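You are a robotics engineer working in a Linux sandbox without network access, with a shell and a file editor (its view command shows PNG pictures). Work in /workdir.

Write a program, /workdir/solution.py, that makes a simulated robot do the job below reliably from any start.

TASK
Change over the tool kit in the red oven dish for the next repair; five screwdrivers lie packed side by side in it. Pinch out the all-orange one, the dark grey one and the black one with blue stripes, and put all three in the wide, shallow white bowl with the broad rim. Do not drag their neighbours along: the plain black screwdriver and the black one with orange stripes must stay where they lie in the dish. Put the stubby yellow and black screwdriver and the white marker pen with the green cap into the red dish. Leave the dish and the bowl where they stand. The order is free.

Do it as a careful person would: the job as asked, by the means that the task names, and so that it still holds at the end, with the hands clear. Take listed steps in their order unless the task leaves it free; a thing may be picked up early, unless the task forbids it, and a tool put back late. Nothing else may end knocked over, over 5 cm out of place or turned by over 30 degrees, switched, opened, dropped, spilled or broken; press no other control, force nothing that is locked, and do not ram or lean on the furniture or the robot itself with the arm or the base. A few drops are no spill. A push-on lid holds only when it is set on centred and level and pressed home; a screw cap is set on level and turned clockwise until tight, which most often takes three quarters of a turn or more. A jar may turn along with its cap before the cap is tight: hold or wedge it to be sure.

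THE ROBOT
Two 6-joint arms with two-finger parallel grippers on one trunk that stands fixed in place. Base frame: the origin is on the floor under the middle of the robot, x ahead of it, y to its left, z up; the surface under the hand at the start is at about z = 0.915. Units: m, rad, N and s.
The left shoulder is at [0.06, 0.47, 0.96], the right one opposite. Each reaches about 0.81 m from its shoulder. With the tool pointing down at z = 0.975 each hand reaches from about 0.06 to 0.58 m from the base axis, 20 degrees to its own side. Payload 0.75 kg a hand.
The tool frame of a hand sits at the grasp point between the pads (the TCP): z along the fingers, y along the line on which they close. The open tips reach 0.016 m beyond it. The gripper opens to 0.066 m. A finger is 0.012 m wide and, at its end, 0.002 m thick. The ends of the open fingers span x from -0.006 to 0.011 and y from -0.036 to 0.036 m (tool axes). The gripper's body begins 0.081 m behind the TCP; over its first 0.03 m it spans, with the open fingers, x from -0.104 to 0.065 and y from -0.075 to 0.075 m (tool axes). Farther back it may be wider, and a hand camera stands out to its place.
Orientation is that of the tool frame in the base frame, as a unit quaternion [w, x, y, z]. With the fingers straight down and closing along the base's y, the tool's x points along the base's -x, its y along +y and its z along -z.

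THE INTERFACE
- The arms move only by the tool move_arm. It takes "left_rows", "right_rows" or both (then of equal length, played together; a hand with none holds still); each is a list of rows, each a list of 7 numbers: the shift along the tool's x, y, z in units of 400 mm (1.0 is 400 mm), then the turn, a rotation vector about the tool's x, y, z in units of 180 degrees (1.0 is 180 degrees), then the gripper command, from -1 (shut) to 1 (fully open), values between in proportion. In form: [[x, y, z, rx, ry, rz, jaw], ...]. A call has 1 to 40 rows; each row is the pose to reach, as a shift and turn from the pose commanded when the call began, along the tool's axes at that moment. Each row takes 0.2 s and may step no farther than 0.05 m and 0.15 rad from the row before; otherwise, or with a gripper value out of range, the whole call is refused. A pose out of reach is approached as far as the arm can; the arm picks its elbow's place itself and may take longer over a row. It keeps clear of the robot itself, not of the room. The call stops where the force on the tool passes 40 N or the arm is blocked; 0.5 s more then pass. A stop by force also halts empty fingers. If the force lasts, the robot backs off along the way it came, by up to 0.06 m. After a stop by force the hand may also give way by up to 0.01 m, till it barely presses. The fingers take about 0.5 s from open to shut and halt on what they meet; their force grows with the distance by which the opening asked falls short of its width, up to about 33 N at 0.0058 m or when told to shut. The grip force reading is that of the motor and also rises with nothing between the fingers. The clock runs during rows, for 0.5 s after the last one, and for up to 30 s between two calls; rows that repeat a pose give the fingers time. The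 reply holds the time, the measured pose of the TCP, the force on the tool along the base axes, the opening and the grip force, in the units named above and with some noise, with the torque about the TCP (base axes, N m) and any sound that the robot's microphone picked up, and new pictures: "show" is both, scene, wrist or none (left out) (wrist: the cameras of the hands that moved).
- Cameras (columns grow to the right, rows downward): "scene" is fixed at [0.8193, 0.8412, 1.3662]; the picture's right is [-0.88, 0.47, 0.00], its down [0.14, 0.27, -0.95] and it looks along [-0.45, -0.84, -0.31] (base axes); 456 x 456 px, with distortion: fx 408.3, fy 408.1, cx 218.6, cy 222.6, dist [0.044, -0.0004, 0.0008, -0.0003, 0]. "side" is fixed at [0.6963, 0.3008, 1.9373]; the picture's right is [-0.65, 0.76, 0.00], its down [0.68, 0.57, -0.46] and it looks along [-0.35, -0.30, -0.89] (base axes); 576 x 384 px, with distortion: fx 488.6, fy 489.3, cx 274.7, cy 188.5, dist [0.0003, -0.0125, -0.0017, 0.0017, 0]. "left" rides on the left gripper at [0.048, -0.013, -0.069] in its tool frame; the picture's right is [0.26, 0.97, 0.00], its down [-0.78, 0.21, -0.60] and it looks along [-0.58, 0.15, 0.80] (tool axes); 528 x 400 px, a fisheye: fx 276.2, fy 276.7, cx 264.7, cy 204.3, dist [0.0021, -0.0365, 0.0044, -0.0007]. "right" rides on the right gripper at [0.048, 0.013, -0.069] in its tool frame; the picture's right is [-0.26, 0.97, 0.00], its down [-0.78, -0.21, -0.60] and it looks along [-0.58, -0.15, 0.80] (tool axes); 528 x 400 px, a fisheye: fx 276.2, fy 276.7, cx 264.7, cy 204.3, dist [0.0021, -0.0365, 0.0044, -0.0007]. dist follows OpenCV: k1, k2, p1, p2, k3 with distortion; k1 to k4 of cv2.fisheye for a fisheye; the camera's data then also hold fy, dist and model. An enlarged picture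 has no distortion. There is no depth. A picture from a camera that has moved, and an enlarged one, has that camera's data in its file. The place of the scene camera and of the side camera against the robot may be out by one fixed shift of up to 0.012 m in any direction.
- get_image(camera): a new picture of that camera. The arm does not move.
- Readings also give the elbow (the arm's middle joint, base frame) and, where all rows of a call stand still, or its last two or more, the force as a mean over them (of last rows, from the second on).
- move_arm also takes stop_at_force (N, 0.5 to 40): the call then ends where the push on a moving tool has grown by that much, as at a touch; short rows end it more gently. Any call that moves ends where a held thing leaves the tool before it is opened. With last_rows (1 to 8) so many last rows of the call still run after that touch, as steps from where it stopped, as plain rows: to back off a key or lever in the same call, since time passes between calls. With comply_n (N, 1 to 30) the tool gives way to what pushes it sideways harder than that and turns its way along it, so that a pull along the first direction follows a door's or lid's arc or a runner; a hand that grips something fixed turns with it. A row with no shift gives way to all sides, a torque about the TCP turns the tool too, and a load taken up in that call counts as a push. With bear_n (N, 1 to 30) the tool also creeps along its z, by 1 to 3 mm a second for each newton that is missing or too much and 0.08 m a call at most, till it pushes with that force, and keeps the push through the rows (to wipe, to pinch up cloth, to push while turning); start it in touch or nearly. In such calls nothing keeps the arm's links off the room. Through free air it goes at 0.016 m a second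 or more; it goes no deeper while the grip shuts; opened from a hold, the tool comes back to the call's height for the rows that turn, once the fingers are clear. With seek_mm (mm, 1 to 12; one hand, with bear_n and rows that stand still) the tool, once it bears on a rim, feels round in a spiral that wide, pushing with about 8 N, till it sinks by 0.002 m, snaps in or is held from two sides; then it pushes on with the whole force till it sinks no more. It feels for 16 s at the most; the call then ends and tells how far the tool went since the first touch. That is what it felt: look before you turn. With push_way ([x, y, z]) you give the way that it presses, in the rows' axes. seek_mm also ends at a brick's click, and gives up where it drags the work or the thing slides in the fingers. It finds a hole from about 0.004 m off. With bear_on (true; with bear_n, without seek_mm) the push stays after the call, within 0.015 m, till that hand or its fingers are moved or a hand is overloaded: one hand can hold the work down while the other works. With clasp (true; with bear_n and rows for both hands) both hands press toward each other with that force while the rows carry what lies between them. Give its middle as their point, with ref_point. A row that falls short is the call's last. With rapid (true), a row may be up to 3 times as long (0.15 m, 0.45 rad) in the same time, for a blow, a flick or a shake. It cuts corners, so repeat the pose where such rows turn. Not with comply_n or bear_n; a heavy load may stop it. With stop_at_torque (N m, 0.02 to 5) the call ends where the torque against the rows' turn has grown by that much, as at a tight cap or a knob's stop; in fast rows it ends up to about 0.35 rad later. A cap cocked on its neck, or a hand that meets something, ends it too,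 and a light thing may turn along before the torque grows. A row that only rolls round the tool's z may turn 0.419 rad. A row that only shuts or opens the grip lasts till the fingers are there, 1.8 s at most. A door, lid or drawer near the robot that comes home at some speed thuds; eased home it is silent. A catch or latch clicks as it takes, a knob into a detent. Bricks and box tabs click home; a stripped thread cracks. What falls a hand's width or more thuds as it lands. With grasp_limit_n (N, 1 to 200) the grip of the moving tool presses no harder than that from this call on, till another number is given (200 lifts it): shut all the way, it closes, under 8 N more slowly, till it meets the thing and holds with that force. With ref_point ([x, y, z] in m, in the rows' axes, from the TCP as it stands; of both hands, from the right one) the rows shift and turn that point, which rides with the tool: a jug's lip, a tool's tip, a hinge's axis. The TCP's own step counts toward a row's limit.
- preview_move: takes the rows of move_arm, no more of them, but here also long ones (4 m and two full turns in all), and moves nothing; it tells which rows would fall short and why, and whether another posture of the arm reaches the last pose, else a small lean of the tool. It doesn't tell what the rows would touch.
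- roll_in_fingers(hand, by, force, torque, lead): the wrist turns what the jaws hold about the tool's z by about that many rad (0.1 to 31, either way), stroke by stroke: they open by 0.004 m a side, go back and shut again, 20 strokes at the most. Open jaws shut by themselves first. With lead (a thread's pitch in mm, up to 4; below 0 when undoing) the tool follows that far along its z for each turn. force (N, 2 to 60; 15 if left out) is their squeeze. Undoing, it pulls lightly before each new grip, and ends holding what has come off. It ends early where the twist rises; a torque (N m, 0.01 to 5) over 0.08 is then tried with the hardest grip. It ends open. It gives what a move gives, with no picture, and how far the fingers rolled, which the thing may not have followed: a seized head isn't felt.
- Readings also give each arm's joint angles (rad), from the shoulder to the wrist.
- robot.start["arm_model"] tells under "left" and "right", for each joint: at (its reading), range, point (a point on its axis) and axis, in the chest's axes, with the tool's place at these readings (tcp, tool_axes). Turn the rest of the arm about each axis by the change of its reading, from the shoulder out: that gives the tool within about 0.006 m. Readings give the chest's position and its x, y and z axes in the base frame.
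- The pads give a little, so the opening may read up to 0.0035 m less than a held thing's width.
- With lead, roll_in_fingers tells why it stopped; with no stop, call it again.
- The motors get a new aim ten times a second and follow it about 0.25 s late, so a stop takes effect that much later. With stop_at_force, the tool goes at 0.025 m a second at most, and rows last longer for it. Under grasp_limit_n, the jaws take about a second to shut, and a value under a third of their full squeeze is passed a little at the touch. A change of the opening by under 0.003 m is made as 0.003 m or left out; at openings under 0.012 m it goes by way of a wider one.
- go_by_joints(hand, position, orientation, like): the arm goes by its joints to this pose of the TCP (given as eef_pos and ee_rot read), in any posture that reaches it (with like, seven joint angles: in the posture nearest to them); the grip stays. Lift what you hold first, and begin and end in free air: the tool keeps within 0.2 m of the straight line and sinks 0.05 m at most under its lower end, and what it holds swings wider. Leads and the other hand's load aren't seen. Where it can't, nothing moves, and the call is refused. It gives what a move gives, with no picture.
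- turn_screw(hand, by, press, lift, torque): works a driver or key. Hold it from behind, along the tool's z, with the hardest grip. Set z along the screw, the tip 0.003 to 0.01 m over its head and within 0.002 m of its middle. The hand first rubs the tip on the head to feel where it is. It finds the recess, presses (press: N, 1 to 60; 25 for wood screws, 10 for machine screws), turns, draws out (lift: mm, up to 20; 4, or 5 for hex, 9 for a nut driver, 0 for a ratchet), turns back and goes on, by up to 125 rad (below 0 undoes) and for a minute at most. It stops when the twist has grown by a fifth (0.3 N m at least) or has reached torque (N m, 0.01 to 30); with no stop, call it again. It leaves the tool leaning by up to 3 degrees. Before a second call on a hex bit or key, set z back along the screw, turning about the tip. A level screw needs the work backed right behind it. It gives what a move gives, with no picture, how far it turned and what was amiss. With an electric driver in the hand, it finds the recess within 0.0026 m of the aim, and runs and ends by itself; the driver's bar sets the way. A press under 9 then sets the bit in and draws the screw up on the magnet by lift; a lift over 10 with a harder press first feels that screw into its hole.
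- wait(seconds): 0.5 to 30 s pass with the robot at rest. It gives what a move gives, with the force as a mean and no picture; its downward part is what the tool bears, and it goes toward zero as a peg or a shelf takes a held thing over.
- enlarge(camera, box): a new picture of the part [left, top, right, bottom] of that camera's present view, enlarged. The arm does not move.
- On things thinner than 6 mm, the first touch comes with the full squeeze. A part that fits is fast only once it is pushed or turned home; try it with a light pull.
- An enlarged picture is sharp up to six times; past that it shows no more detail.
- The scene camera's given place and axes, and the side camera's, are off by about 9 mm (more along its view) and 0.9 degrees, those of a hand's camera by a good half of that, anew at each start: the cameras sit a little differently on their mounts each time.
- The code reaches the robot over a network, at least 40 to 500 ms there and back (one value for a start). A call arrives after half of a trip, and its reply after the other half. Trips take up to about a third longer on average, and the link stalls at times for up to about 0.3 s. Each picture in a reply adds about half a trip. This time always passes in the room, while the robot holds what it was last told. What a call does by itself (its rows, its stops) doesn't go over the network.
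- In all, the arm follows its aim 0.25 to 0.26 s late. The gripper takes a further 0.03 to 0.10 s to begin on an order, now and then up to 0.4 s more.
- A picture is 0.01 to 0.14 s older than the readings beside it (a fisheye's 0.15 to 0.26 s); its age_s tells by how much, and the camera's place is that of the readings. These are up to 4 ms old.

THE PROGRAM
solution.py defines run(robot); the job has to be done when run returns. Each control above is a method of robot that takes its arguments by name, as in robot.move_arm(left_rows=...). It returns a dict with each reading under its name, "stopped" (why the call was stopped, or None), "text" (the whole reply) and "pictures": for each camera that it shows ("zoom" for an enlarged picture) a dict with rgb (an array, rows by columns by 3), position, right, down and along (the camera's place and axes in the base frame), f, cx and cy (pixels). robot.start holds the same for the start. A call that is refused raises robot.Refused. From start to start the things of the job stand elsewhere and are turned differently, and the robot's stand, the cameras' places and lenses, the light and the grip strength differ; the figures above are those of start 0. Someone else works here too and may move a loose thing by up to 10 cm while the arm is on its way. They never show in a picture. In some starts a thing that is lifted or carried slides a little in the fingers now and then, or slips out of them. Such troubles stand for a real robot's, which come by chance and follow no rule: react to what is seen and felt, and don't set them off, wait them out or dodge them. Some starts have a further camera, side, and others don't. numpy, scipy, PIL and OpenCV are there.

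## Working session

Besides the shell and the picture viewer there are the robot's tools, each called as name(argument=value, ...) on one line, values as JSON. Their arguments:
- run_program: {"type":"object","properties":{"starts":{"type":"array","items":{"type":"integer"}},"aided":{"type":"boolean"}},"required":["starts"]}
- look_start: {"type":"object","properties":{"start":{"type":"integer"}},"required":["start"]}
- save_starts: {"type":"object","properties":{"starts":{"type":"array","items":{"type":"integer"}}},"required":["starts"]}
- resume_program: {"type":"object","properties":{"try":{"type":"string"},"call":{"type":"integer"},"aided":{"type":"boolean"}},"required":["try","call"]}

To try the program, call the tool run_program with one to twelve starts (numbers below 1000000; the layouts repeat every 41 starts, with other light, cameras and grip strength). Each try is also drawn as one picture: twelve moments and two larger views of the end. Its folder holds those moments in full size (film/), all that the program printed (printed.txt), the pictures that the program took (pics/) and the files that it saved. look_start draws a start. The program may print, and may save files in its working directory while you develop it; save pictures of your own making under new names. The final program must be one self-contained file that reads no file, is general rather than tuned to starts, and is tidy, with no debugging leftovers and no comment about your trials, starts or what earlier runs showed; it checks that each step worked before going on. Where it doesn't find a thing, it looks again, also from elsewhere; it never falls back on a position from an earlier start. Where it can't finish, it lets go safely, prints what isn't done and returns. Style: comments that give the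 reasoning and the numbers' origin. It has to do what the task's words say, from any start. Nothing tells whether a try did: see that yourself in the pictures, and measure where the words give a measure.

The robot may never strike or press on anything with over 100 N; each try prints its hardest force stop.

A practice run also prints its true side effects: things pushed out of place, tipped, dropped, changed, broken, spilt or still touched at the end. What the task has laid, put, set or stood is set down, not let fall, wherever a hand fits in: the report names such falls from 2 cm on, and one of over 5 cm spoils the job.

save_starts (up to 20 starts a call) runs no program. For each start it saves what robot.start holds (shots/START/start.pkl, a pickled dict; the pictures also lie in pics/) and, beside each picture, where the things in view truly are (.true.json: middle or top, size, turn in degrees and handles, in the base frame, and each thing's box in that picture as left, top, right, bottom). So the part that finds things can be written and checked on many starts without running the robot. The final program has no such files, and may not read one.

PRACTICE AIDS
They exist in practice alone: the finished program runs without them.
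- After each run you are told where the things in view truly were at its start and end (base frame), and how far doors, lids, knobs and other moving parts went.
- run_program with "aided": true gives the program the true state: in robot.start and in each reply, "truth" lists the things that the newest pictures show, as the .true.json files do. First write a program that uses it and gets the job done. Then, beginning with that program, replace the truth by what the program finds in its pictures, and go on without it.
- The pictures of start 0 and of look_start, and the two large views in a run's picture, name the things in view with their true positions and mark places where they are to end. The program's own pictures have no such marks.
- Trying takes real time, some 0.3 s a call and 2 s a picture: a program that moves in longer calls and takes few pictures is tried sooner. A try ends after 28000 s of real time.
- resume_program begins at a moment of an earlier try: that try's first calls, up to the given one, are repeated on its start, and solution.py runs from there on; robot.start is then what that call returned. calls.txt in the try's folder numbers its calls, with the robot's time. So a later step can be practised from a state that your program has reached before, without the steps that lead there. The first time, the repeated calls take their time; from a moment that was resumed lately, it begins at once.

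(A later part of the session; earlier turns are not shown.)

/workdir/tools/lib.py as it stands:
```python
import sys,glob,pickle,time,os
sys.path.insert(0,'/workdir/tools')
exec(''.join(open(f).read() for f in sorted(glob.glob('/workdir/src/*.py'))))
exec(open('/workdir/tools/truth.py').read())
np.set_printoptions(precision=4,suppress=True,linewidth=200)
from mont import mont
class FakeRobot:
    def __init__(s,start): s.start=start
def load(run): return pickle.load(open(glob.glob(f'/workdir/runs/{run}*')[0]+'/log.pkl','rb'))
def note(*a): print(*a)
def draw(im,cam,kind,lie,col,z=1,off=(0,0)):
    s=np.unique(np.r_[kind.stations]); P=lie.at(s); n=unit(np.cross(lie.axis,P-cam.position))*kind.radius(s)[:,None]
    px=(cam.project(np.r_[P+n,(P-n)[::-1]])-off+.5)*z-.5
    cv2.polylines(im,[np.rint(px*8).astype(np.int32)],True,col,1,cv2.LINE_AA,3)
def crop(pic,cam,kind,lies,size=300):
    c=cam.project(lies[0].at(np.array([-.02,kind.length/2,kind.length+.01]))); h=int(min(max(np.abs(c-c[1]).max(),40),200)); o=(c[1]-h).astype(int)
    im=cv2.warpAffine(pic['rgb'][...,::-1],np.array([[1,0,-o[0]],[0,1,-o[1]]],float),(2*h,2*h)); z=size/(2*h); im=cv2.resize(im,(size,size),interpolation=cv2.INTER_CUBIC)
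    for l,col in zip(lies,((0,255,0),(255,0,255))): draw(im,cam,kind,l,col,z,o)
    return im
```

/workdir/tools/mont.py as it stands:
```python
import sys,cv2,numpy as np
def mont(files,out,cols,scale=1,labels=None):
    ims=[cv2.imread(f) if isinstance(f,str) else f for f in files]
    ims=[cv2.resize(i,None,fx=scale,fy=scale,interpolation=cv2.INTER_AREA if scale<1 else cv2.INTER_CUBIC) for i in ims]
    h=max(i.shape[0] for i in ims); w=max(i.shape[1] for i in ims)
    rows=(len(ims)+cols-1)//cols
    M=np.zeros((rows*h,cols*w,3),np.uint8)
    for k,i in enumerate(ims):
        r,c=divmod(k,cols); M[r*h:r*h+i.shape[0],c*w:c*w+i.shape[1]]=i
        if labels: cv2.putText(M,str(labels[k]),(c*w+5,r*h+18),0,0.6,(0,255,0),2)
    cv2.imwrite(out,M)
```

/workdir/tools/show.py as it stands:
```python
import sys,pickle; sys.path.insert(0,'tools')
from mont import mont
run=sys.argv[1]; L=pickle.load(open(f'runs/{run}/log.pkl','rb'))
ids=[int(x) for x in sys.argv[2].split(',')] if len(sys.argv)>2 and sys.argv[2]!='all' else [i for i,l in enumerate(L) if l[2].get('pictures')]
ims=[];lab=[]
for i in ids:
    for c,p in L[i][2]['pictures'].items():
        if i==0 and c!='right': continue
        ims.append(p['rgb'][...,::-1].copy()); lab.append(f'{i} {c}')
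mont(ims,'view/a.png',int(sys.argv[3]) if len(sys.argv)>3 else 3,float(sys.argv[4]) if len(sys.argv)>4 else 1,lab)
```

run_program(starts=[206,210,212,214,216,219,223,224,225,226,227,228], aided=true)

```text
start 206: the program ran to its end; ended at 296 s after 136 calls; force stops 0; side effects: none; picture: runs/019_start206/film.png
truly, at the start (base frame, m): grey cross-head screwdriver middle [0.382, -0.02, 0.936], turned -90.0 degrees; pasta bowl middle [0.62, -0.03, 0.937], turned -90.0 degrees; black and blue cross-head screwdriver middle [0.45, -0.03, 0.937], turned -90.0 degrees; orange flat screwdriver middle [0.347, -0.015, 0.935], turned -90.0 degrees; stubby screwdriver middle [0.548, -0.272, 0.931], turned -163.0 degrees; oven dish middle [0.38, -0.03, 0.945], turned -90.0 degrees; marker pen middle [0.377, 0.315, 0.924], turned 47.0 degrees; plain black flat screwdriver middle [0.312, -0.02, 0.936], turned -90.0 degrees; black and orange flat screwdriver middle [0.416, -0.028, 0.935], turned -90.0 degrees; multimeter dial middle [0.579, 0.27, 0.95], turned to -60.0 degrees (shut -60.0, open 60.0); red probe middle [0.589, 0.195, 0.921], turned -180.0 degrees; multimeter middle [0.6, 0.27, 0.93], turned -90.0 degrees; centre right drawer middle [0.437, -0.191, 0.752], slid to 0.0 (shut 0.0, open 0.42)
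truly, at the end (base frame, m): grey cross-head screwdriver middle [0.58, -0.069, 0.953], turned -104.0 degrees; pasta bowl middle [0.62, -0.03, 0.937], turned -90.0 degrees; black and blue cross-head screwdriver middle [0.608, -0.084, 0.954], turned -103.0 degrees; orange flat screwdriver middle [0.642, -0.069, 0.949], turned -103.0 degrees; stubby screwdriver middle [0.373, -0.07, 0.935], turned 90.0 degrees; oven dish middle [0.38, -0.03, 0.945], turned -90.0 degrees; marker pen middle [0.338, 0.014, 0.93], turned -91.0 degrees; multimeter dial middle [0.579, 0.27, 0.95], turned to -60.0 degrees (shut -60.0, open 60.0); long cross-head screwdriver middle [0.528, 0.613, 0.928], turned -87.0 degrees; black probe middle [0.589, 0.345, 0.921], turned 180.0 degrees; multimeter middle [0.6, 0.27, 0.93], turned -90.0 degrees; probe thermometer middle [0.575, 0.605, 0.923], turned -90.0 degrees
truly, parts that move: multimeter dial turns from -60 (shut) to 60 (open) degrees: -60 at the start, -60 to -60 on the way, -60 at the end; centre right drawer slides from 0 (shut) to 420 (open) mm: 0 at the start, 0 to 0 on the way, 0 at the end; centre left drawer slides from 0 (shut) to 420 (open) mm: 0 at the start, 0 to 0 on the way, 0 at the end

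start 210: the program ran to its end; ended at 269 s after 120 calls; force stops 0; side effects: none; picture: runs/019_start210/film.png
truly, at the start (base frame, m): grey cross-head screwdriver middle [0.382, -0.02, 0.936], turned -90.0 degrees; pasta bowl middle [0.659, -0.043, 0.937], turned -177.0 degrees; black and blue cross-head screwdriver middle [0.45, -0.03, 0.937], turned -90.0 degrees; orange flat screwdriver middle [0.347, -0.015, 0.935], turned -90.0 degrees; stubby screwdriver middle [0.482, -0.251, 0.931], turned 179.0 degrees; oven dish middle [0.38, -0.03, 0.945], turned -90.0 degrees; marker pen middle [0.387, 0.29, 0.924], turned -164.0 degrees; plain black flat screwdriver middle [0.312, -0.02, 0.936], turned -90.0 degrees; black and orange flat screwdriver middle [0.416, -0.028, 0.935], turned -90.0 degrees; multimeter dial middle [0.579, 0.27, 0.95], turned to -60.0 degrees (shut -60.0, open 60.0); red probe middle [0.589, 0.195, 0.921], turned -180.0 degrees; multimeter middle [0.6, 0.27, 0.93], turned -90.0 degrees; centre right drawer middle [0.437, -0.191, 0.752], slid to 0.0 (shut 0.0, open 0.42)
truly, at the end (base frame, m): grey cross-head screwdriver middle [0.608, -0.066, 0.953], turned 171.0 degrees; pasta bowl middle [0.659, -0.043, 0.937], turned -177.0 degrees; black and blue cross-head screwdriver middle [0.608, -0.034, 0.954], turned 170.0 degrees; orange flat screwdriver middle [0.634, -0.008, 0.949], turned 170.0 degrees; stubby screwdriver middle [0.346, -0.096, 0.935], turned -105.0 degrees; oven dish middle [0.38, -0.03, 0.945], turned -90.0 degrees; marker pen middle [0.352, 0.019, 0.93], turned -91.0 degrees; multimeter dial middle [0.579, 0.27, 0.95], turned to -60.0 degrees (shut -60.0, open 60.0); black probe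 middle [0.589, 0.345, 0.921], turned 180.0 degrees; long cross-head screwdriver middle [0.528, 0.613, 0.928], turned -87.0 degrees; multimeter middle [0.6, 0.27, 0.93], turned -90.0 degrees; probe thermometer middle [0.575, 0.605, 0.923], turned -90.0 degrees
truly, parts that move: multimeter dial turns from -60 (shut) to 60 (open) degrees: -60 at the start, -60 to -60 on the way, -60 at the end; centre right drawer slides from 0 (shut) to 420 (open) mm: 0 at the start, 0 to 0 on the way, 0 at the end; centre left drawer slides from 0 (shut) to 420 (open) mm: 0 at the start, 0 to 0 on the way, 0 at the end

start 212: the program ran to its end; ended at 279 s after 144 calls; force stops 0; side effects: none; picture: runs/019_start212/film.png
truly, at the start (base frame, m): grey cross-head screwdriver middle [0.382, -0.12, 0.936], turned -90.0 degrees; pasta bowl middle [0.719, -0.167, 0.937], turned 173.0 degrees; black and blue cross-head screwdriver middle [0.45, -0.13, 0.937], turned -90.0 degrees; orange flat screwdriver middle [0.347, -0.115, 0.935], turned -90.0 degrees; stubby screwdriver middle [0.616, -0.35, 0.931], turned -130.0 degrees; oven dish middle [0.38, -0.13, 0.945], turned -90.0 degrees; marker pen middle [0.447, 0.138, 0.924], turned 94.0 degrees; plain black flat screwdriver middle [0.312, -0.12, 0.936], turned -90.0 degrees; black and orange flat screwdriver middle [0.416, -0.128, 0.935], turned -90.0 degrees; long cross-head screwdriver middle [0.528, 0.513, 0.928], turned -87.0 degrees; probe thermometer middle [0.575, 0.505, 0.923], turned -90.0 degrees; black probe middle [0.589, 0.245, 0.921], turned 180.0 degrees; teaspoon middle [0.56, 0.72, 0.922], turned -2.0 degrees
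truly, at the end (base frame, m): grey cross-head screwdriver middle [0.661, -0.185, 0.954], turned 167.0 degrees; pasta bowl middle [0.716, -0.163, 0.937], turned 179.0 degrees; black and blue cross-head screwdriver middle [0.666, -0.156, 0.954], turned 168.0 degrees; orange flat screwdriver middle [0.681, -0.125, 0.95], turned 171.0 degrees; stubby screwdriver middle [0.359, -0.189, 0.935], turned -104.0 degrees; oven dish middle [0.38, -0.13, 0.945], turned -90.0 degrees; marker pen middle [0.365, -0.063, 0.93], turned 90.0 degrees; long cross-head screwdriver middle [0.528, 0.513, 0.928], turned -87.0 degrees; probe thermometer middle [0.575, 0.505, 0.923], turned -90.0 degrees; plain black flat screwdriver middle [0.319, -0.12, 0.934], turned -90.0 degrees; black and orange flat screwdriver middle [0.423, -0.128, 0.933], turned -89.0 degrees; black probe middle [0.589, 0.245, 0.921], turned 180.0 degrees
truly, parts that move: multimeter dial turns from -60 (shut) to 60 (open) degrees: -60 at the start, -60 to -60 on the way, -60 at the end

start 214: the program ran to its end; ended at 210 s after 121 calls; force stops 0; side effects: none; picture: runs/019_start214/film.png
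truly, at the start (base frame, m): grey cross-head screwdriver middle [0.382, -0.02, 0.936], turned -90.0 degrees; pasta bowl middle [0.62, -0.03, 0.937], turned -90.0 degrees; black and blue cross-head screwdriver middle [0.45, -0.03, 0.937], turned -90.0 degrees; orange flat screwdriver middle [0.347, -0.015, 0.935], turned -90.0 degrees; stubby screwdriver middle [0.618, -0.215, 0.931], turned -171.0 degrees; oven dish middle [0.38, -0.03, 0.945], turned -90.0 degrees; marker pen middle [0.33, 0.249, 0.924], turned 106.0 degrees; plain black flat screwdriver middle [0.312, -0.02, 0.936], turned -90.0 degrees; black and orange flat screwdriver middle [0.416, -0.028, 0.935], turned -90.0 degrees; multimeter dial middle [0.579, 0.27, 0.95], turned to -60.0 degrees (shut -60.0, open 60.0); red probe middle [0.589, 0.195, 0.921], turned -180.0 degrees; multimeter middle [0.6, 0.27, 0.93], turned -90.0 degrees
truly, at the end (base frame, m): grey cross-head screwdriver middle [0.584, -0.068, 0.952], turned -103.0 degrees; pasta bowl middle [0.62, -0.03, 0.937], turned -90.0 degrees; black and blue cross-head screwdriver middle [0.612, -0.082, 0.954], turned -103.0 degrees; orange flat screwdriver middle [0.644, -0.074, 0.95], turned -102.0 degrees; stubby screwdriver middle [0.358, -0.093, 0.935], turned -108.0 degrees; oven dish middle [0.38, -0.03, 0.945], turned -90.0 degrees; marker pen middle [0.366, 0.014, 0.944], turned -90.0 degrees; multimeter dial middle [0.579, 0.27, 0.95], turned to -60.0 degrees (shut -60.0, open 60.0); black probe middle [0.589, 0.345, 0.921], turned 180.0 degrees; long cross-head screwdriver middle [0.528, 0.613, 0.928], turned -87.0 degrees; multimeter middle [0.6, 0.27, 0.93], turned -90.0 degrees
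truly, parts that move: multimeter dial turns from -60 (shut) to 60 (open) degrees: -60 at the start, -60 to -60 on the way, -60 at the end; centre right drawer slides from 0 (shut) to 420 (open) mm: 0 at the start, 0 to 0 on the way, 0 at the end; centre left drawer slides from 0 (shut) to 420 (open) mm: 0 at the start, 0 to 0 on the way, 0 at the end

start 216: the program ran to its end; ended at 252 s after 119 calls; force stops 0; side effects: none; picture: runs/019_start216/film.png
truly, at the start (base frame, m): grey cross-head screwdriver middle [0.432, -0.07, 0.936], turned -90.0 degrees; pasta bowl middle [0.67, -0.08, 0.937], turned -90.0 degrees; black and blue cross-head screwdriver middle [0.5, -0.08, 0.937], turned -90.0 degrees; orange flat screwdriver middle [0.397, -0.065, 0.935], turned -90.0 degrees; stubby screwdriver middle [0.635, -0.269, 0.931], turned 7.0 degrees; oven dish middle [0.43, -0.08, 0.945], turned -90.0 degrees; marker pen middle [0.325, 0.181, 0.924], turned -50.0 degrees; plain black flat screwdriver middle [0.362, -0.07, 0.936], turned -90.0 degrees; black and orange flat screwdriver middle [0.466, -0.078, 0.935], turned -90.0 degrees; multimeter dial middle [0.629, 0.22, 0.95], turned to -60.0 degrees (shut -60.0, open 60.0); red probe middle [0.639, 0.145, 0.921], turned -180.0 degrees
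truly, at the end (base frame, m): grey cross-head screwdriver middle [0.628, -0.111, 0.952], turned -112.0 degrees; pasta bowl middle [0.669, -0.082, 0.937], turned -92.0 degrees; black and blue cross-head screwdriver middle [0.653, -0.13, 0.953], turned -113.0 degrees; orange flat screwdriver middle [0.628, -0.082, 0.971], turned -107.0 degrees; stubby screwdriver middle [0.407, -0.123, 0.935], turned 118.0 degrees; oven dish middle [0.43, -0.08, 0.945], turned -90.0 degrees; marker pen middle [0.433, -0.032, 0.93], turned 90.0 degrees; long cross-head screwdriver middle [0.578, 0.563, 0.928], turned -87.0 degrees
truly, parts that move: multimeter dial turns from -60 (shut) to 60 (open) degrees: -60 at the start, -60 to -60 on the way, -60 at the end; centre right drawer slides from 0 (shut) to 420 (open) mm: 0 at the start, 0 to 0 on the way, 0 at the end; centre left drawer slides from 0 (shut) to 420 (open) mm: 0 at the start, 0 to 0 on the way, 0 at the end

start 219: the program ran to its end; ended at 271 s after 137 calls; force stops 0; side effects: none; picture: runs/019_start219/film.png
truly, at the start (base frame, m): grey cross-head screwdriver middle [0.432, -0.12, 0.936], turned -90.0 degrees; pasta bowl middle [0.693, -0.153, 0.937], turned -170.0 degrees; black and blue cross-head screwdriver middle [0.5, -0.13, 0.937], turned -90.0 degrees; orange flat screwdriver middle [0.397, -0.115, 0.935], turned -90.0 degrees; stubby screwdriver middle [0.687, -0.335, 0.931], turned 158.0 degrees; oven dish middle [0.43, -0.13, 0.945], turned -90.0 degrees; marker pen middle [0.422, 0.191, 0.924], turned 106.0 degrees; plain black flat screwdriver middle [0.362, -0.12, 0.936], turned -90.0 degrees; black and orange flat screwdriver middle [0.466, -0.128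, 0.935], turned -90.0 degrees; multimeter dial middle [0.629, 0.17, 0.95], turned to -60.0 degrees (shut -60.0, open 60.0); red probe middle [0.639, 0.095, 0.921], turned -180.0 degrees; multimeter middle [0.65, 0.17, 0.93], turned -90.0 degrees
truly, at the end (base frame, m): grey cross-head screwdriver middle [0.637, -0.172, 0.954], turned 165.0 degrees; pasta bowl middle [0.693, -0.153, 0.937], turned -170.0 degrees; black and blue cross-head screwdriver middle [0.643, -0.144, 0.954], turned 165.0 degrees; orange flat screwdriver middle [0.671, -0.119, 0.949], turned 164.0 degrees; stubby screwdriver middle [0.385, -0.212, 0.935], turned -94.0 degrees; oven dish middle [0.43, -0.13, 0.945], turned -90.0 degrees; marker pen middle [0.405, -0.078, 0.93], turned -75.0 degrees; plain black flat screwdriver middle [0.355, -0.12, 0.934], turned -90.0 degrees; black and orange flat screwdriver middle [0.458, -0.128, 0.933], turned -90.0 degrees
truly, parts that move: multimeter dial turns from -60 (shut) to 60 (open) degrees: -60 at the start, -60 to -60 on the way, -60 at the end; centre right drawer slides from 0 (shut) to 420 (open) mm: 0 at the start, 0 to 0 on the way, 0 at the end; centre left drawer slides from 0 (shut) to 420 (open) mm: 0 at the start, 0 to 0 on the way, 0 at the end

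start 223: the program ran to its end; ended at 468 s after 196 calls; force stops 0; side effects: none; picture: runs/019_start223/film.png
truly, at the start (base frame, m): grey cross-head screwdriver middle [0.432, -0.07, 0.936], turned -90.0 degrees; pasta bowl middle [0.67, -0.08, 0.937], turned -90.0 degrees; black and blue cross-head screwdriver middle [0.5, -0.08, 0.937], turned -90.0 degrees; orange flat screwdriver middle [0.397, -0.065, 0.935], turned -90.0 degrees; stubby screwdriver middle [0.662, -0.228, 0.931], turned -7.0 degrees; oven dish middle [0.43, -0.08, 0.945], turned -90.0 degrees; marker pen middle [0.411, 0.3, 0.924], turned -83.0 degrees; plain black flat screwdriver middle [0.362, -0.07, 0.936], turned -90.0 degrees; black and orange flat screwdriver middle [0.466, -0.078, 0.935], turned -90.0 degrees; multimeter dial middle [0.629, 0.22, 0.95], turned to -60.0 degrees (shut -60.0, open 60.0); red probe middle [0.639, 0.145, 0.921], turned -180.0 degrees; centre right drawer middle [0.487, -0.241, 0.752], slid to 0.0 (shut 0.0, open 0.42)
truly, at the end (base frame, m): grey cross-head screwdriver middle [0.629, -0.109, 0.953], turned -113.0 degrees; pasta bowl middle [0.674, -0.077, 0.937], turned -94.0 degrees; black and blue cross-head screwdriver middle [0.678, -0.141, 0.956], turned -112.0 degrees; orange flat screwdriver middle [0.667, -0.092, 0.947], turned -112.0 degrees; stubby screwdriver middle [0.663, -0.22, 0.929], turned -7.0 degrees; oven dish middle [0.43, -0.08, 0.945], turned -90.0 degrees; marker pen middle [0.415, -0.029, 0.93], turned -90.0 degrees; long cross-head screwdriver middle [0.578, 0.563, 0.928], turned -87.0 degrees
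truly, parts that move: multimeter dial turns from -60 (shut) to 60 (open) degrees: -60 at the start, -60 to -60 on the way, -60 at the end; centre right drawer slides from 0 (shut) to 420 (open) mm: 0 at the start, 0 to 0 on the way, 0 at the end; centre left drawer slides from 0 (shut) to 420 (open) mm: 0 at the start, 0 to 0 on the way, 0 at the end; outer right drawer slides from 0 (shut) to 420 (open) mm: 0 at the start, 0 to 0 on the way, 0 at the end
Not done: the stubby screwdriver is not seen in the red dish.

start 224: the program ran to its end; ended at 387 s after 179 calls; force stops 0; side effects: none; picture: runs/019_start224/film.png
truly, at the start (base frame, m): grey cross-head screwdriver middle [0.432, -0.07, 0.936], turned -90.0 degrees; pasta bowl middle [0.67, -0.08, 0.937], turned -90.0 degrees; black and blue cross-head screwdriver middle [0.5, -0.08, 0.937], turned -90.0 degrees; orange flat screwdriver middle [0.397, -0.065, 0.935], turned -90.0 degrees; stubby screwdriver middle [0.628, -0.323, 0.931], turned -132.0 degrees; oven dish middle [0.43, -0.08, 0.945], turned -90.0 degrees; marker pen middle [0.324, 0.241, 0.924], turned -173.0 degrees; plain black flat screwdriver middle [0.362, -0.07, 0.936], turned -90.0 degrees; black and orange flat screwdriver middle [0.466, -0.078, 0.935], turned -90.0 degrees; multimeter dial middle [0.629, 0.22, 0.95], turned to -60.0 degrees (shut -60.0, open 60.0); red probe middle [0.639, 0.145, 0.921], turned -180.0 degrees
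truly, at the end (base frame, m): grey cross-head screwdriver middle [0.636, -0.115, 0.952], turned -105.0 degrees; pasta bowl middle [0.67, -0.08, 0.937], turned -90.0 degrees; black and blue cross-head screwdriver middle [0.664, -0.13, 0.954], turned -105.0 degrees; orange flat screwdriver middle [0.649, -0.082, 0.97], turned -91.0 degrees; stubby screwdriver middle [0.407, -0.138, 0.935], turned 180.0 degrees; oven dish middle [0.43, -0.08, 0.945], turned -90.0 degrees; marker pen middle [0.403, -0.03, 0.929], turned -74.0 degrees; long cross-head screwdriver middle [0.578, 0.563, 0.928], turned -87.0 degrees
truly, parts that move: multimeter dial turns from -60 (shut) to 60 (open) degrees: -60 at the start, -60 to -60 on the way, -60 at the end; centre right drawer slides from 0 (shut) to 420 (open) mm: 0 at the start, 0 to 0 on the way, 0 at the end; centre left drawer slides from 0 (shut) to 420 (open) mm: 0 at the start, 0 to 0 on the way, 0 at the end

start 225: the program ran to its end; ended at 242 s after 129 calls; force stops 0; side effects: none; picture: runs/019_start225/film.png
truly, at the start (base frame, m): grey cross-head screwdriver middle [0.382, -0.12, 0.936], turned -90.0 degrees; pasta bowl middle [0.676, -0.12, 0.937], turned -89.0 degrees; black and blue cross-head screwdriver middle [0.45, -0.13, 0.937], turned -90.0 degrees; orange flat screwdriver middle [0.347, -0.115, 0.935], turned -90.0 degrees; stubby screwdriver middle [0.646, -0.328, 0.931], turned 60.0 degrees; oven dish middle [0.38, -0.13, 0.945], turned -90.0 degrees; marker pen middle [0.321, 0.14, 0.924], turned -78.0 degrees; plain black flat screwdriver middle [0.312, -0.12, 0.936], turned -90.0 degrees; black and orange flat screwdriver middle [0.416, -0.128, 0.935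], turned -90.0 degrees; multimeter dial middle [0.579, 0.17, 0.95], turned to -60.0 degrees (shut -60.0, open 60.0); red probe middle [0.589, 0.095, 0.921], turned -180.0 degrees; multimeter middle [0.6, 0.17, 0.93], turned -90.0 degrees; black probe middle [0.589, 0.245, 0.921], turned 180.0 degrees; centre left drawer middle [0.437, 0.132, 0.752], slid to 0.0 (shut 0.0, open 0.42); centre right drawer middle [0.437, -0.291, 0.752], slid to 0.0 (shut 0.0, open 0.42)
truly, at the end (base frame, m): grey cross-head screwdriver middle [0.633, -0.161, 0.954], turned -104.0 degrees; pasta bowl middle [0.675, -0.122, 0.937], turned -92.0 degrees; black and blue cross-head screwdriver middle [0.66, -0.172, 0.954], turned -104.0 degrees; orange flat screwdriver middle [0.695, -0.163, 0.95], turned -107.0 degrees; stubby screwdriver middle [0.374, -0.191, 0.935], turned -75.0 degrees; oven dish middle [0.38, -0.13, 0.945], turned -90.0 degrees; marker pen middle [0.354, -0.075, 0.93], turned -90.0 degrees; long cross-head screwdriver middle [0.528, 0.513, 0.928], turned -87.0 degrees; probe thermometer middle [0.575, 0.505, 0.923], turned -90.0 degrees; plain black flat screwdriver middle [0.304, -0.12, 0.934], turned -90.0 degrees; black and orange flat screwdriver middle [0.407, -0.128, 0.933], turned -90.0 degrees; black probe middle [0.589, 0.245, 0.921], turned 180.0 degrees; multimeter dial middle [0.579, 0.17, 0.95], turned to -60.0 degrees (shut -60.0, open 60.0)
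truly, parts that move: multimeter dial turns from -60 (shut) to 60 (open) degrees: -60 at the start, -60 to -60 on the way, -60 at the end; centre left drawer slides from 0 (shut) to 420 (open) mm: 0 at the start, 0 to 0 on the way, 0 at the end; centre right drawer slides from 0 (shut) to 420 (open) mm: 0 at the start, 0 to 0 on the way, 0 at the end

start 226: the program ran to its end; ended at 236 s after 125 calls; force stops 0; side effects: none; picture: runs/019_start226/film.png
truly, at the start (base frame, m): grey cross-head screwdriver middle [0.382, -0.02, 0.936], turned -90.0 degrees; pasta bowl middle [0.653, -0.031, 0.937], turned 174.0 degrees; black and blue cross-head screwdriver middle [0.45, -0.03, 0.937], turned -90.0 degrees; orange flat screwdriver middle [0.347, -0.015, 0.935], turned -90.0 degrees; stubby screwdriver middle [0.548, -0.257, 0.931], turned -33.0 degrees; oven dish middle [0.38, -0.03, 0.945], turned -90.0 degrees; marker pen middle [0.384, 0.269, 0.924], turned -28.0 degrees; plain black flat screwdriver middle [0.312, -0.02, 0.936], turned -90.0 degrees; black and orange flat screwdriver middle [0.416, -0.028, 0.935], turned -90.0 degrees; multimeter dial middle [0.579, 0.27, 0.95], turned to -60.0 degrees (shut -60.0, open 60.0); red probe middle [0.589, 0.195, 0.921], turned -180.0 degrees; multimeter middle [0.6, 0.27, 0.93], turned -90.0 degrees; centre right drawer middle [0.437, -0.191, 0.752], slid to 0.0 (shut 0.0, open 0.42)
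truly, at the end (base frame, m): grey cross-head screwdriver middle [0.624, -0.071, 0.952], turned -104.0 degrees; pasta bowl middle [0.653, -0.033, 0.937], turned 173.0 degrees; black and blue cross-head screwdriver middle [0.651, -0.089, 0.954], turned -103.0 degrees; orange flat screwdriver middle [0.602, -0.049, 0.955], turned -107.0 degrees; stubby screwdriver middle [0.359, -0.067, 0.935], turned 87.0 degrees; oven dish middle [0.38, -0.03, 0.945], turned -90.0 degrees; marker pen middle [0.382, 0.014, 0.93], turned 91.0 degrees; multimeter dial middle [0.579, 0.27, 0.95], turned to -60.0 degrees (shut -60.0, open 60.0); black probe middle [0.589, 0.345, 0.921], turned 180.0 degrees; long cross-head screwdriver middle [0.528, 0.613, 0.928], turned -87.0 degrees; multimeter middle [0.6, 0.27, 0.93], turned -90.0 degrees; probe thermometer middle [0.575, 0.605, 0.923], turned -90.0 degrees
truly, parts that move: multimeter dial turns from -60 (shut) to 60 (open) degrees: -60 at the start, -60 to -60 on the way, -60 at the end; centre right drawer slides from 0 (shut) to 420 (open) mm: 0 at the start, 0 to 0 on the way, 0 at the end; centre left drawer slides from 0 (shut) to 420 (open) mm: 0 at the start, 0 to 0 on the way, 0 at the end

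start 227: the program ran to its end; ended at 249 s after 131 calls; force stops 0; side effects: none; picture: runs/019_start227/film.png
truly, at the start (base frame, m): grey cross-head screwdriver middle [0.432, -0.07, 0.936], turned -90.0 degrees; pasta bowl middle [0.67, -0.111, 0.937], turned 88.0 degrees; black and blue cross-head screwdriver middle [0.5, -0.08, 0.937], turned -90.0 degrees; orange flat screwdriver middle [0.397, -0.065, 0.935], turned -90.0 degrees; stubby screwdriver middle [0.663, -0.286, 0.931], turned 39.0 degrees; oven dish middle [0.43, -0.08, 0.945], turned -90.0 degrees; marker pen middle [0.35, 0.281, 0.924], turned 10.0 degrees; plain black flat screwdriver middle [0.362, -0.07, 0.936], turned -90.0 degrees; black and orange flat screwdriver middle [0.466, -0.078, 0.935], turned -90.0 degrees; multimeter dial middle [0.629, 0.22, 0.95], turned to -60.0 degrees (shut -60.0, open 60.0)
truly, at the end (base frame, m): grey cross-head screwdriver middle [0.646, -0.151, 0.952], turned -99.0 degrees; pasta bowl middle [0.67, -0.111, 0.937], turned 88.0 degrees; black and blue cross-head screwdriver middle [0.675, -0.164, 0.954], turned -98.0 degrees; orange flat screwdriver middle [0.626, -0.111, 0.958], turned -113.0 degrees; stubby screwdriver middle [0.424, -0.118, 0.935], turned 104.0 degrees; oven dish middle [0.43, -0.08, 0.945], turned -90.0 degrees; marker pen middle [0.406, -0.029, 0.93], turned -104.0 degrees; long cross-head screwdriver middle [0.578, 0.563, 0.928], turned -87.0 degrees
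truly, parts that move: multimeter dial turns from -60 (shut) to 60 (open) degrees: -60 at the start, -60 to -60 on the way, -60 at the end; centre right drawer slides from 0 (shut) to 420 (open) mm: 0 at the start, 0 to 0 on the way, 0 at the end; centre left drawer slides from 0 (shut) to 420 (open) mm: 0 at the start, 0 to 0 on the way, 0 at the end

start 228: the program ran to its end; ended at 362 s after 166 calls; force stops 0; side effects: none; picture: runs/019_start228/film.png
truly, at the start (base frame, m): grey cross-head screwdriver middle [0.432, -0.17, 0.936], turned -90.0 degrees; pasta bowl middle [0.701, -0.185, 0.937], turned -178.0 degrees; black and blue cross-head screwdriver middle [0.5, -0.18, 0.937], turned -90.0 degrees; orange flat screwdriver middle [0.397, -0.165, 0.935], turned -90.0 degrees; stubby screwdriver middle [0.64, -0.353, 0.931], turned -169.0 degrees; oven dish middle [0.43, -0.18, 0.945], turned -90.0 degrees; marker pen middle [0.422, 0.111, 0.924], turned -148.0 degrees; plain black flat screwdriver middle [0.362, -0.17, 0.936], turned -90.0 degrees; black and orange flat screwdriver middle [0.466, -0.178, 0.935], turned -90.0 degrees; long cross-head screwdriver middle [0.578, 0.463, 0.928], turned -87.0 degrees; probe thermometer middle [0.625, 0.455, 0.923], turned -90.0 degrees; outer right drawer middle [0.487, 0.505, 0.752], slid to 0.0 (shut 0.0, open 0.42)
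truly, at the end (base frame, m): grey cross-head screwdriver middle [0.653, -0.199, 0.952], turned 165.0 degrees; pasta bowl middle [0.7, -0.184, 0.937], turned -176.0 degrees; black and blue cross-head screwdriver middle [0.651, -0.168, 0.954], turned 166.0 degrees; orange flat screwdriver middle [0.674, -0.144, 0.95], turned 167.0 degrees; stubby screwdriver middle [0.392, -0.229, 0.938], turned -178.0 degrees; oven dish middle [0.43, -0.18, 0.945], turned -90.0 degrees; marker pen middle [0.405, -0.108, 0.931], turned -65.0 degrees; plain black flat screwdriver middle [0.369, -0.17, 0.934], turned -90.0 degrees; long cross-head screwdriver middle [0.578, 0.463, 0.928], turned -87.0 degrees; black and orange flat screwdriver middle [0.47, -0.178, 0.933], turned -91.0 degrees; probe thermometer middle [0.625, 0.455, 0.923], turned -90.0 degrees
truly, parts that move: outer right drawer slides from 0 (shut) to 420 (open) mm: 0 at the start, 0 to 0 on the way, 0 at the end; centre right drawer slides from 0 (shut) to 420 (open) mm: 0 at the start, 0 to 0 on the way, 0 at the end; multimeter dial turns from -60 (shut) to 60 (open) degrees: -60 at the start, -60 to -60 on the way, -60 at the end; centre left drawer slides from 0 (shut) to 420 (open) mm: 0 at the start, 0 to 0 on the way, 0 at the end
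```

```bash
cd /workdir && python tools/rep.py 019
```

```text
019_start206 137 looks 31 <blue r8> 16:inhand -37.2 [-41.6 0. 62.2] 18:HELD[0 1 -8] <grey r11> <orange r9> <stubby r1> <pen l1> 122:HELD[-10 3 -3]
019_start210 121 looks 26 <blue r7> 20:r[2 1 7] <grey r6> <orange r6> <stubby r0> <pen l1>
019_start212 145 looks 33 <blue r7> 20:r[0 2 -5] 22:bowl[-2 1 -1 3] <grey r6> 43:r[-2 1 -5] <orange r9> <stubby r0> <pen l2> 113:!marker pen is not seen where it was. <pen l2>
019_start214 122 looks 25 <blue r8> <grey r6> <orange r9> <stubby r11> <pen l1> 99:g[1 -1 6] 106:HELD[-9 1 -2] 110:r[-1 -2 8]
019_start216 120 looks 25 <blue r7> 21:bowl[-1 -2 0 -1] <grey r6> <orange r4> <stubby r3> <pen l1>
019_start219 138 looks 30 <blue r8> <grey r6> <orange r9> <stubby r2> <pen l2> 95:!marker pen is not seen where it was. <pen l2> 105:STOP move_arm stopped in row 3 (left hand): the held thi 105:!marker pen slipped out. <pen l2>
019_start223 197 looks 54 <blue r13> <grey r6> <orange r4> 59:r[-1 -4 5] <stubby r23> 73:bowl[-4 -2 7 6] 74:bowl[1 3 1 0] 74:!right hand did not get to its place. 75:bowl[6 -1 0 -9] 76:bowl[1 4 -9 0] <stubby r29> 82:!stubby screwdriver has moved. <stubby r6> 88:!right hand did not get to its place. <stubby r0> 94:!stubby screwdriver is not seen where it was. <stubby r16> 100:!stubby screwdriver has moved. <pen l2> <stubby r6> 147:!stubby screwdriver has moved. <stubby r16> 150:!stubby screwdriver has moved. <stubby r6> 153:!stubby screwdriver has moved. <stubby r16> 156:!stubby screwdriver has moved. <stubby r3> 163:!stubby screwdriver is not seen where it was. <stubby r19> 171:!stubby screwdriver has moved. <stubby r7> 174:!stubby screwdriver is not seen where it was. <stubby r11> 180:!stubby screwdriver has moved. <stubby r2> 185:!stubby screwdriver has moved.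 <stubby r4> 189:!stubby screwdriver has moved.
019_start224 180 looks 50 <blue r6> <grey r6> <orange r4> <stubby r1> <pen l2> 158:g[0 -1 6]
019_start225 130 looks 28 <blue r8> 21:bowl[-2 -1 -1 -2] <grey r6> <orange r10> <stubby r1> 77:STOP move_arm stopped in row 4 (right hand): the held th 77:!stubby screwdriver slipped out. <stubby r1> <pen l2>
019_start226 126 looks 27 <blue r7> 15:inhand 4.010 [6.2 0. -10.7] <grey r6> <orange r4> 59:inhand 1.718 [6.2 0. -1.7] <stubby r0> 85:r[0 1 5] <pen l1> 104:g[0 0 5]
019_start227 132 looks 31 <blue r8> <grey r6> <orange r5> 60:r[0 0 -5] <stubby r3> <pen l2>
019_start228 167 looks 33 <blue r6> 15:HELD[-8 -1 -7] <grey r6> 40:r[-1 1 -5] <orange r9> <stubby r7> <pen r5> 102:!marker pen is not seen where it was. <pen l11> 119:g[0 0 5] 124:HELD[17 0 29] 124:inhand 1.718 [24.1 -0. 22. ] 128:!left hand did not get to its place. 133:HELD[56 16 -14] 133:inhand 0.000 [17.9 -0. 12.8] 137:!left hand did not get to its place. 142:HELD[83 25 -9] 146:!left hand did not get to its place. 151:HELD[87 2 -24]
```

```bash
cd /workdir && awk '$1>=64 && $1<=101' runs/019_start223/notes.txt | grep -v " seek " | sed 's/err=\[[^]]*\] //; s/lost=//' | cut -c1-190; python tools/show.py 019_start223 65,68,71,79,82,94 3 0.8
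```

```text
 65 look r z=1.076 ['pen', 'blue'] rims 0.20 0.93 bowl[ 0 -2] orange 0.65[  0  11 -15] grey 0.47[ 12 -21  12] stubby 0.77[ 0  3 -2]
 65 == plan stubby right 22.7437 [ 0.91 -0.    0.42] [-0.015  0.    -0.002] [ 0.34  0.23 -0.91] [ 0.7   0.16  1.11 -2.59]
 68 look r z=1.048 ['pen', 'blue'] rims 0.18 0.78 bowl[ 0 -2] orange 0.33[ -4   6 -18] stubby 0.90[-1  0 -3]
 68 again True 22.8905 [-3.4  0.  -0.9]
 72 look r z=0.976 ['pen'] rims 0.00 0.68 bowl[ 0 -2] blue 0.26[ 13 -13  -3] orange 0.38[8 7 8] stubby 0.74[-3  0 -3]
 72 again True 23.6815 [0.6 1.8 0.6]
 74 SETBACK the right hand did not get to its place.
 80 look r z=1.125 ['stubby', 'pen'] rims 0.29 0.80 bowl[1 0] grey 0.48[ 10 -19  12]
 80 == plan stubby right 29.1419 [-0.91  0.    0.42] [ 0.023  0.    -0.002] [ 0.34  0.22 -0.91] [0.68 0.16 1.11 0.56]
 82 look r z=1.045 ['pen'] rims 0.00 0.47 bowl[1 0] blue 0.52[ 2 -1 -1] grey 0.45[  9 -14   9] stubby 0.23[ -2 -15  36]
 82 SETBACK the stubby screwdriver has moved.
 82 == plan stubby right 6.2966 [ 0.98 -0.    0.17] [-0.067  0.    -0.006] [ 0.56  0.09 -0.82] [ 0.63 -0.11  1.   -2.69]
 85 look r z=1.058 ['pen'] rims 0.00 0.80 bowl[1 0] blue 0.41[ 4 -5 -1] orange 0.29[10  9 18] grey 0.30[10 -8  6] stubby 0.31[  8 -21  55]
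 85 again True 1.0814 [ -7.1 -15.1  18.3]
 88 SETBACK the right hand did not get to its place.
 88 == plan stubby right 0.1791 [ 0.98 -0.    0.17] [-0.017  0.     0.003] [ 0.57 -0.03 -0.82] [ 0.93 -0.32  0.95 -2.29]
 91 look r z=1.078 ['pen'] rims 0.20 0.76 bowl[ 1 -1] blue 0.42[ 3 -2 -1] stubby 0.32[  4 -23  54]
 91 again True 0.0877 [-2.3  3.  -0.3]
 94 look r z=1.008 ['stubby', 'pen'] rims 0.00 0.67 bowl[ 1 -1] blue 0.40[ 4 -5 -1] orange 0.32[34 -3 25]
 94 SETBACK the stubby screwdriver is not seen where it was.
 98 look r z=1.156 ['stubby', 'pen'] rims 0.34 0.83 bowl[1 0] strip 0.60[4 0 0] grey 0.53[ 8 -2  0]
 98 == plan stubby right 16.3098 [-0.87  0.    0.5 ] [ 0.022  0.    -0.003] [ 0.42  0.21 -0.89] [0.83 0.11 0.96 0.58]
100 look r z=1.043 ['pen'] rims 0.00 0.49 bowl[1 0] grey 0.47[ 7 -5  0] stubby 0.27[  0 -16  33]
100 SETBACK the stubby screwdriver has moved.
```

View /workdir/view/a.png

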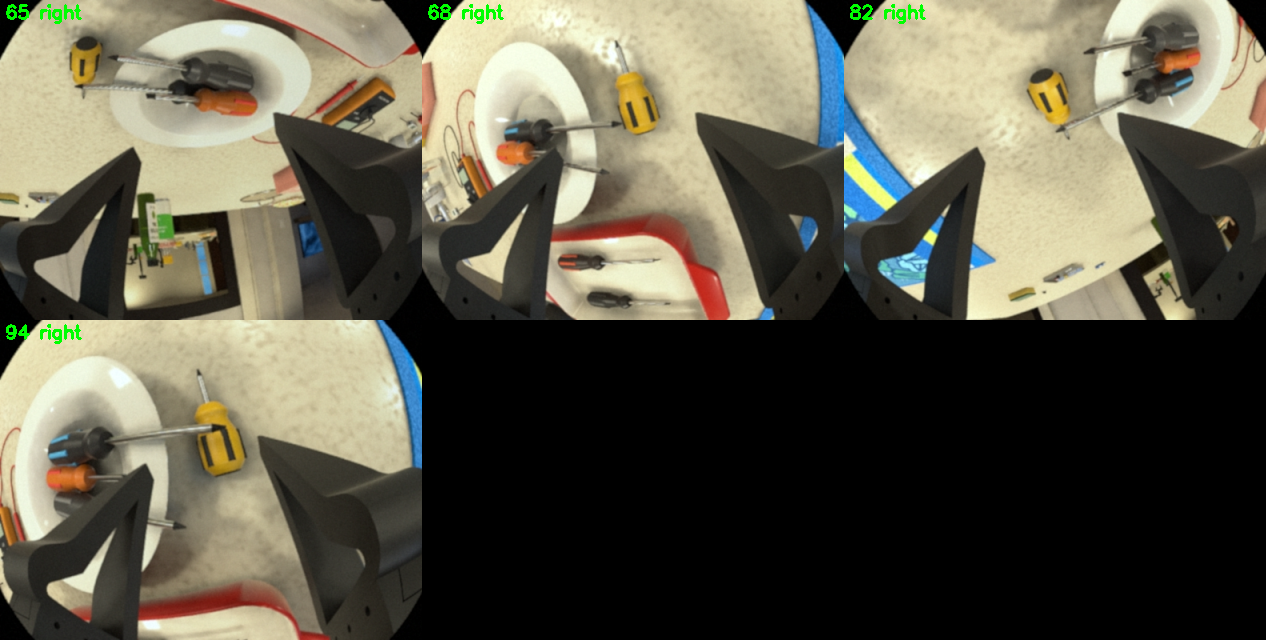

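```bash
cd /workdir && awk '$1>=97' runs/019_start228/notes.txt | grep -v " seek " | sed 's/err=\[[^]]*\] //; s/lost=//; s/strip [^]]*\]//; s/black [^]]*\]//; s/bowl\[[^]]*\]//' | cut -c1-170; python tools/show.py 019_start228 102,117,124,133,142,151 3 0.8;  awk '$1>=56 && $1<=100' runs/019_start224/notes.txt | grep " seek " | sed 's/err=\[[^]]*\] //; s/lost=//; s/strip [^]]*\]//; s/black [^]]*\]//; s/bowl\[[^]]*\]//' | cut -c1-150
```

```text
 99 look r z=1.050 [] rims 0.13 0.00  pen 0.93[-1  5  0]
 99 again True 2.6691 [0.8 1.8 0. ]
102 look r z=0.964 ['pen'] rims 0.00 0.00 
102 SETBACK the marker pen is not seen where it was.
109 look l z=1.130 ['pen'] rims 0.00 0.96 
111 look l z=1.182 ['pen'] rims 0.26 0.98 
111 == plan pen left 10.5051 [ 0.77 -0.    0.64] [-0.033  0.    -0.019] [-0.32 -0.56 -0.76] [ 0.63 -0.72  1.44 -1.37]
114 look l z=1.046 [] rims 0.21 0.73  pen 0.79[-1  0  0]
114 again True 8.0430 [ 0.8 -1.4  0. ]
117 look l z=0.965 [] rims 0.00 0.00  pen 0.77[0 0 0]
117 again True 7.9130 [ 0.4 -0.6  0.4]
119 at grasp [-0.5  0.5  5.3] F 6.0000
120 shut 0.0156 0.0170 23.1000
122 release 4.2093 [ 0.4158 -0.1001  0.9386] [-0.   -0.64 -0.77] [ 0.58 -0.52  0.99 -2.28]
124 look l z=1.090 [] rims 0.48 0.23   HELD[17  0 29] slope 0 tilt 106
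124 inhand 0 1.7189 [24.1 -0.  22. ]
124 release 13.7348 [ 0.4146 -0.07    0.9623] [ 0.13 -0.48 -0.87] [ 0.6  -0.2   1.09 -2.39]
128 SETBACK the left hand did not get to its place.
128 release 12.8138 [ 0.3998 -0.072   0.9624] [ 0.12 -0.46 -0.88] [ 0.62 -0.18  1.1  -2.75]
133 look l z=1.125 [] rims 0.48 0.17   HELD[ 56  16 -14] slope -5 tilt 106
133 inhand 0 0.0000 [17.9 -0.  12.8]
133 release 16.0005 [ 0.4066 -0.071   0.9652] [ 0.12 -0.46 -0.88] [ 0.59 -0.18  1.12 -2.74]
137 SETBACK the left hand did not get to its place.
137 release 16.4651 [ 0.4171 -0.109   0.9491] [ 0.28 -0.55 -0.78] [ 0.66 -0.07  0.82 -2.75]
142 look l z=1.146 [] rims 0.53 0.44   HELD[83 25 -9] slope -1 tilt 128
142 inhand 0 -2.8648 [ 0.3 -0.   0.9]
142 release 14.0797 [ 0.4171 -0.1087  0.9517] [ 0.28 -0.54 -0.8 ] [ 0.62 -0.07  0.86 -2.74]
146 SETBACK the left hand did not get to its place.
146 release 17.0016 [ 0.4139 -0.0491  0.984 ] [ 0.25 -0.45 -0.85] [ 0.81 -0.06  0.96 -2.34]
151 look l z=1.146 [] rims 0.40 0.59   HELD[ 87   2 -24] slope -15 tilt 143
151 inhand 0 0.0000 [-1.   0.   0.4]
151 release 17.0666 [ 0.4135 -0.0498  0.9848] [ 0.25 -0.45 -0.85] [ 0.81 -0.06  0.96 -2.34]
154 at release [-1.5 -0.7 -1.1] F 5.7000
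160 look l z=1.056 ['pen'] rims 0.47 0.63    stubby 0.75[ 7  4 -4]
163 look r z=1.143 [] rims 0.61 0.59    stubby 0.94[-1  0 -4] pen 0.60[ 3 -5 16]
165 look r z=1.103 [] rims 0.00 0.89  orange 0.70[ 0 -1  0] grey 0.50[-3 -1  0]
166 cpu 41.6779
 68 seek r z=1.079 ['blue', 'pen'] rims 0.19 0.88  orange 0.53[-17  28 -20] grey 0.42[  5 -14   3] stubby 0.49[-1  3 -3]
 71 seek r z=1.053 ['blue', 'pen'] rims 0.41 0.23  stubby 0.95[-1  0 -2]
 91 seek r z=1.113 ['blue', 'pen'] rims 0.59 0.55    stubby 0.89[-1  1 -1]
 93 seek r z=1.144 ['blue', 'pen'] rims 0.48 0.88   orange 0.53[ -1  20 -19] grey 0.45[  5 -13   4]
 95 seek r z=1.172 ['blue', 'pen'] rims 0.45 0.74  
 98 seek l z=1.164 ['blue', 'pen'] rims 0.48 0.25  
```

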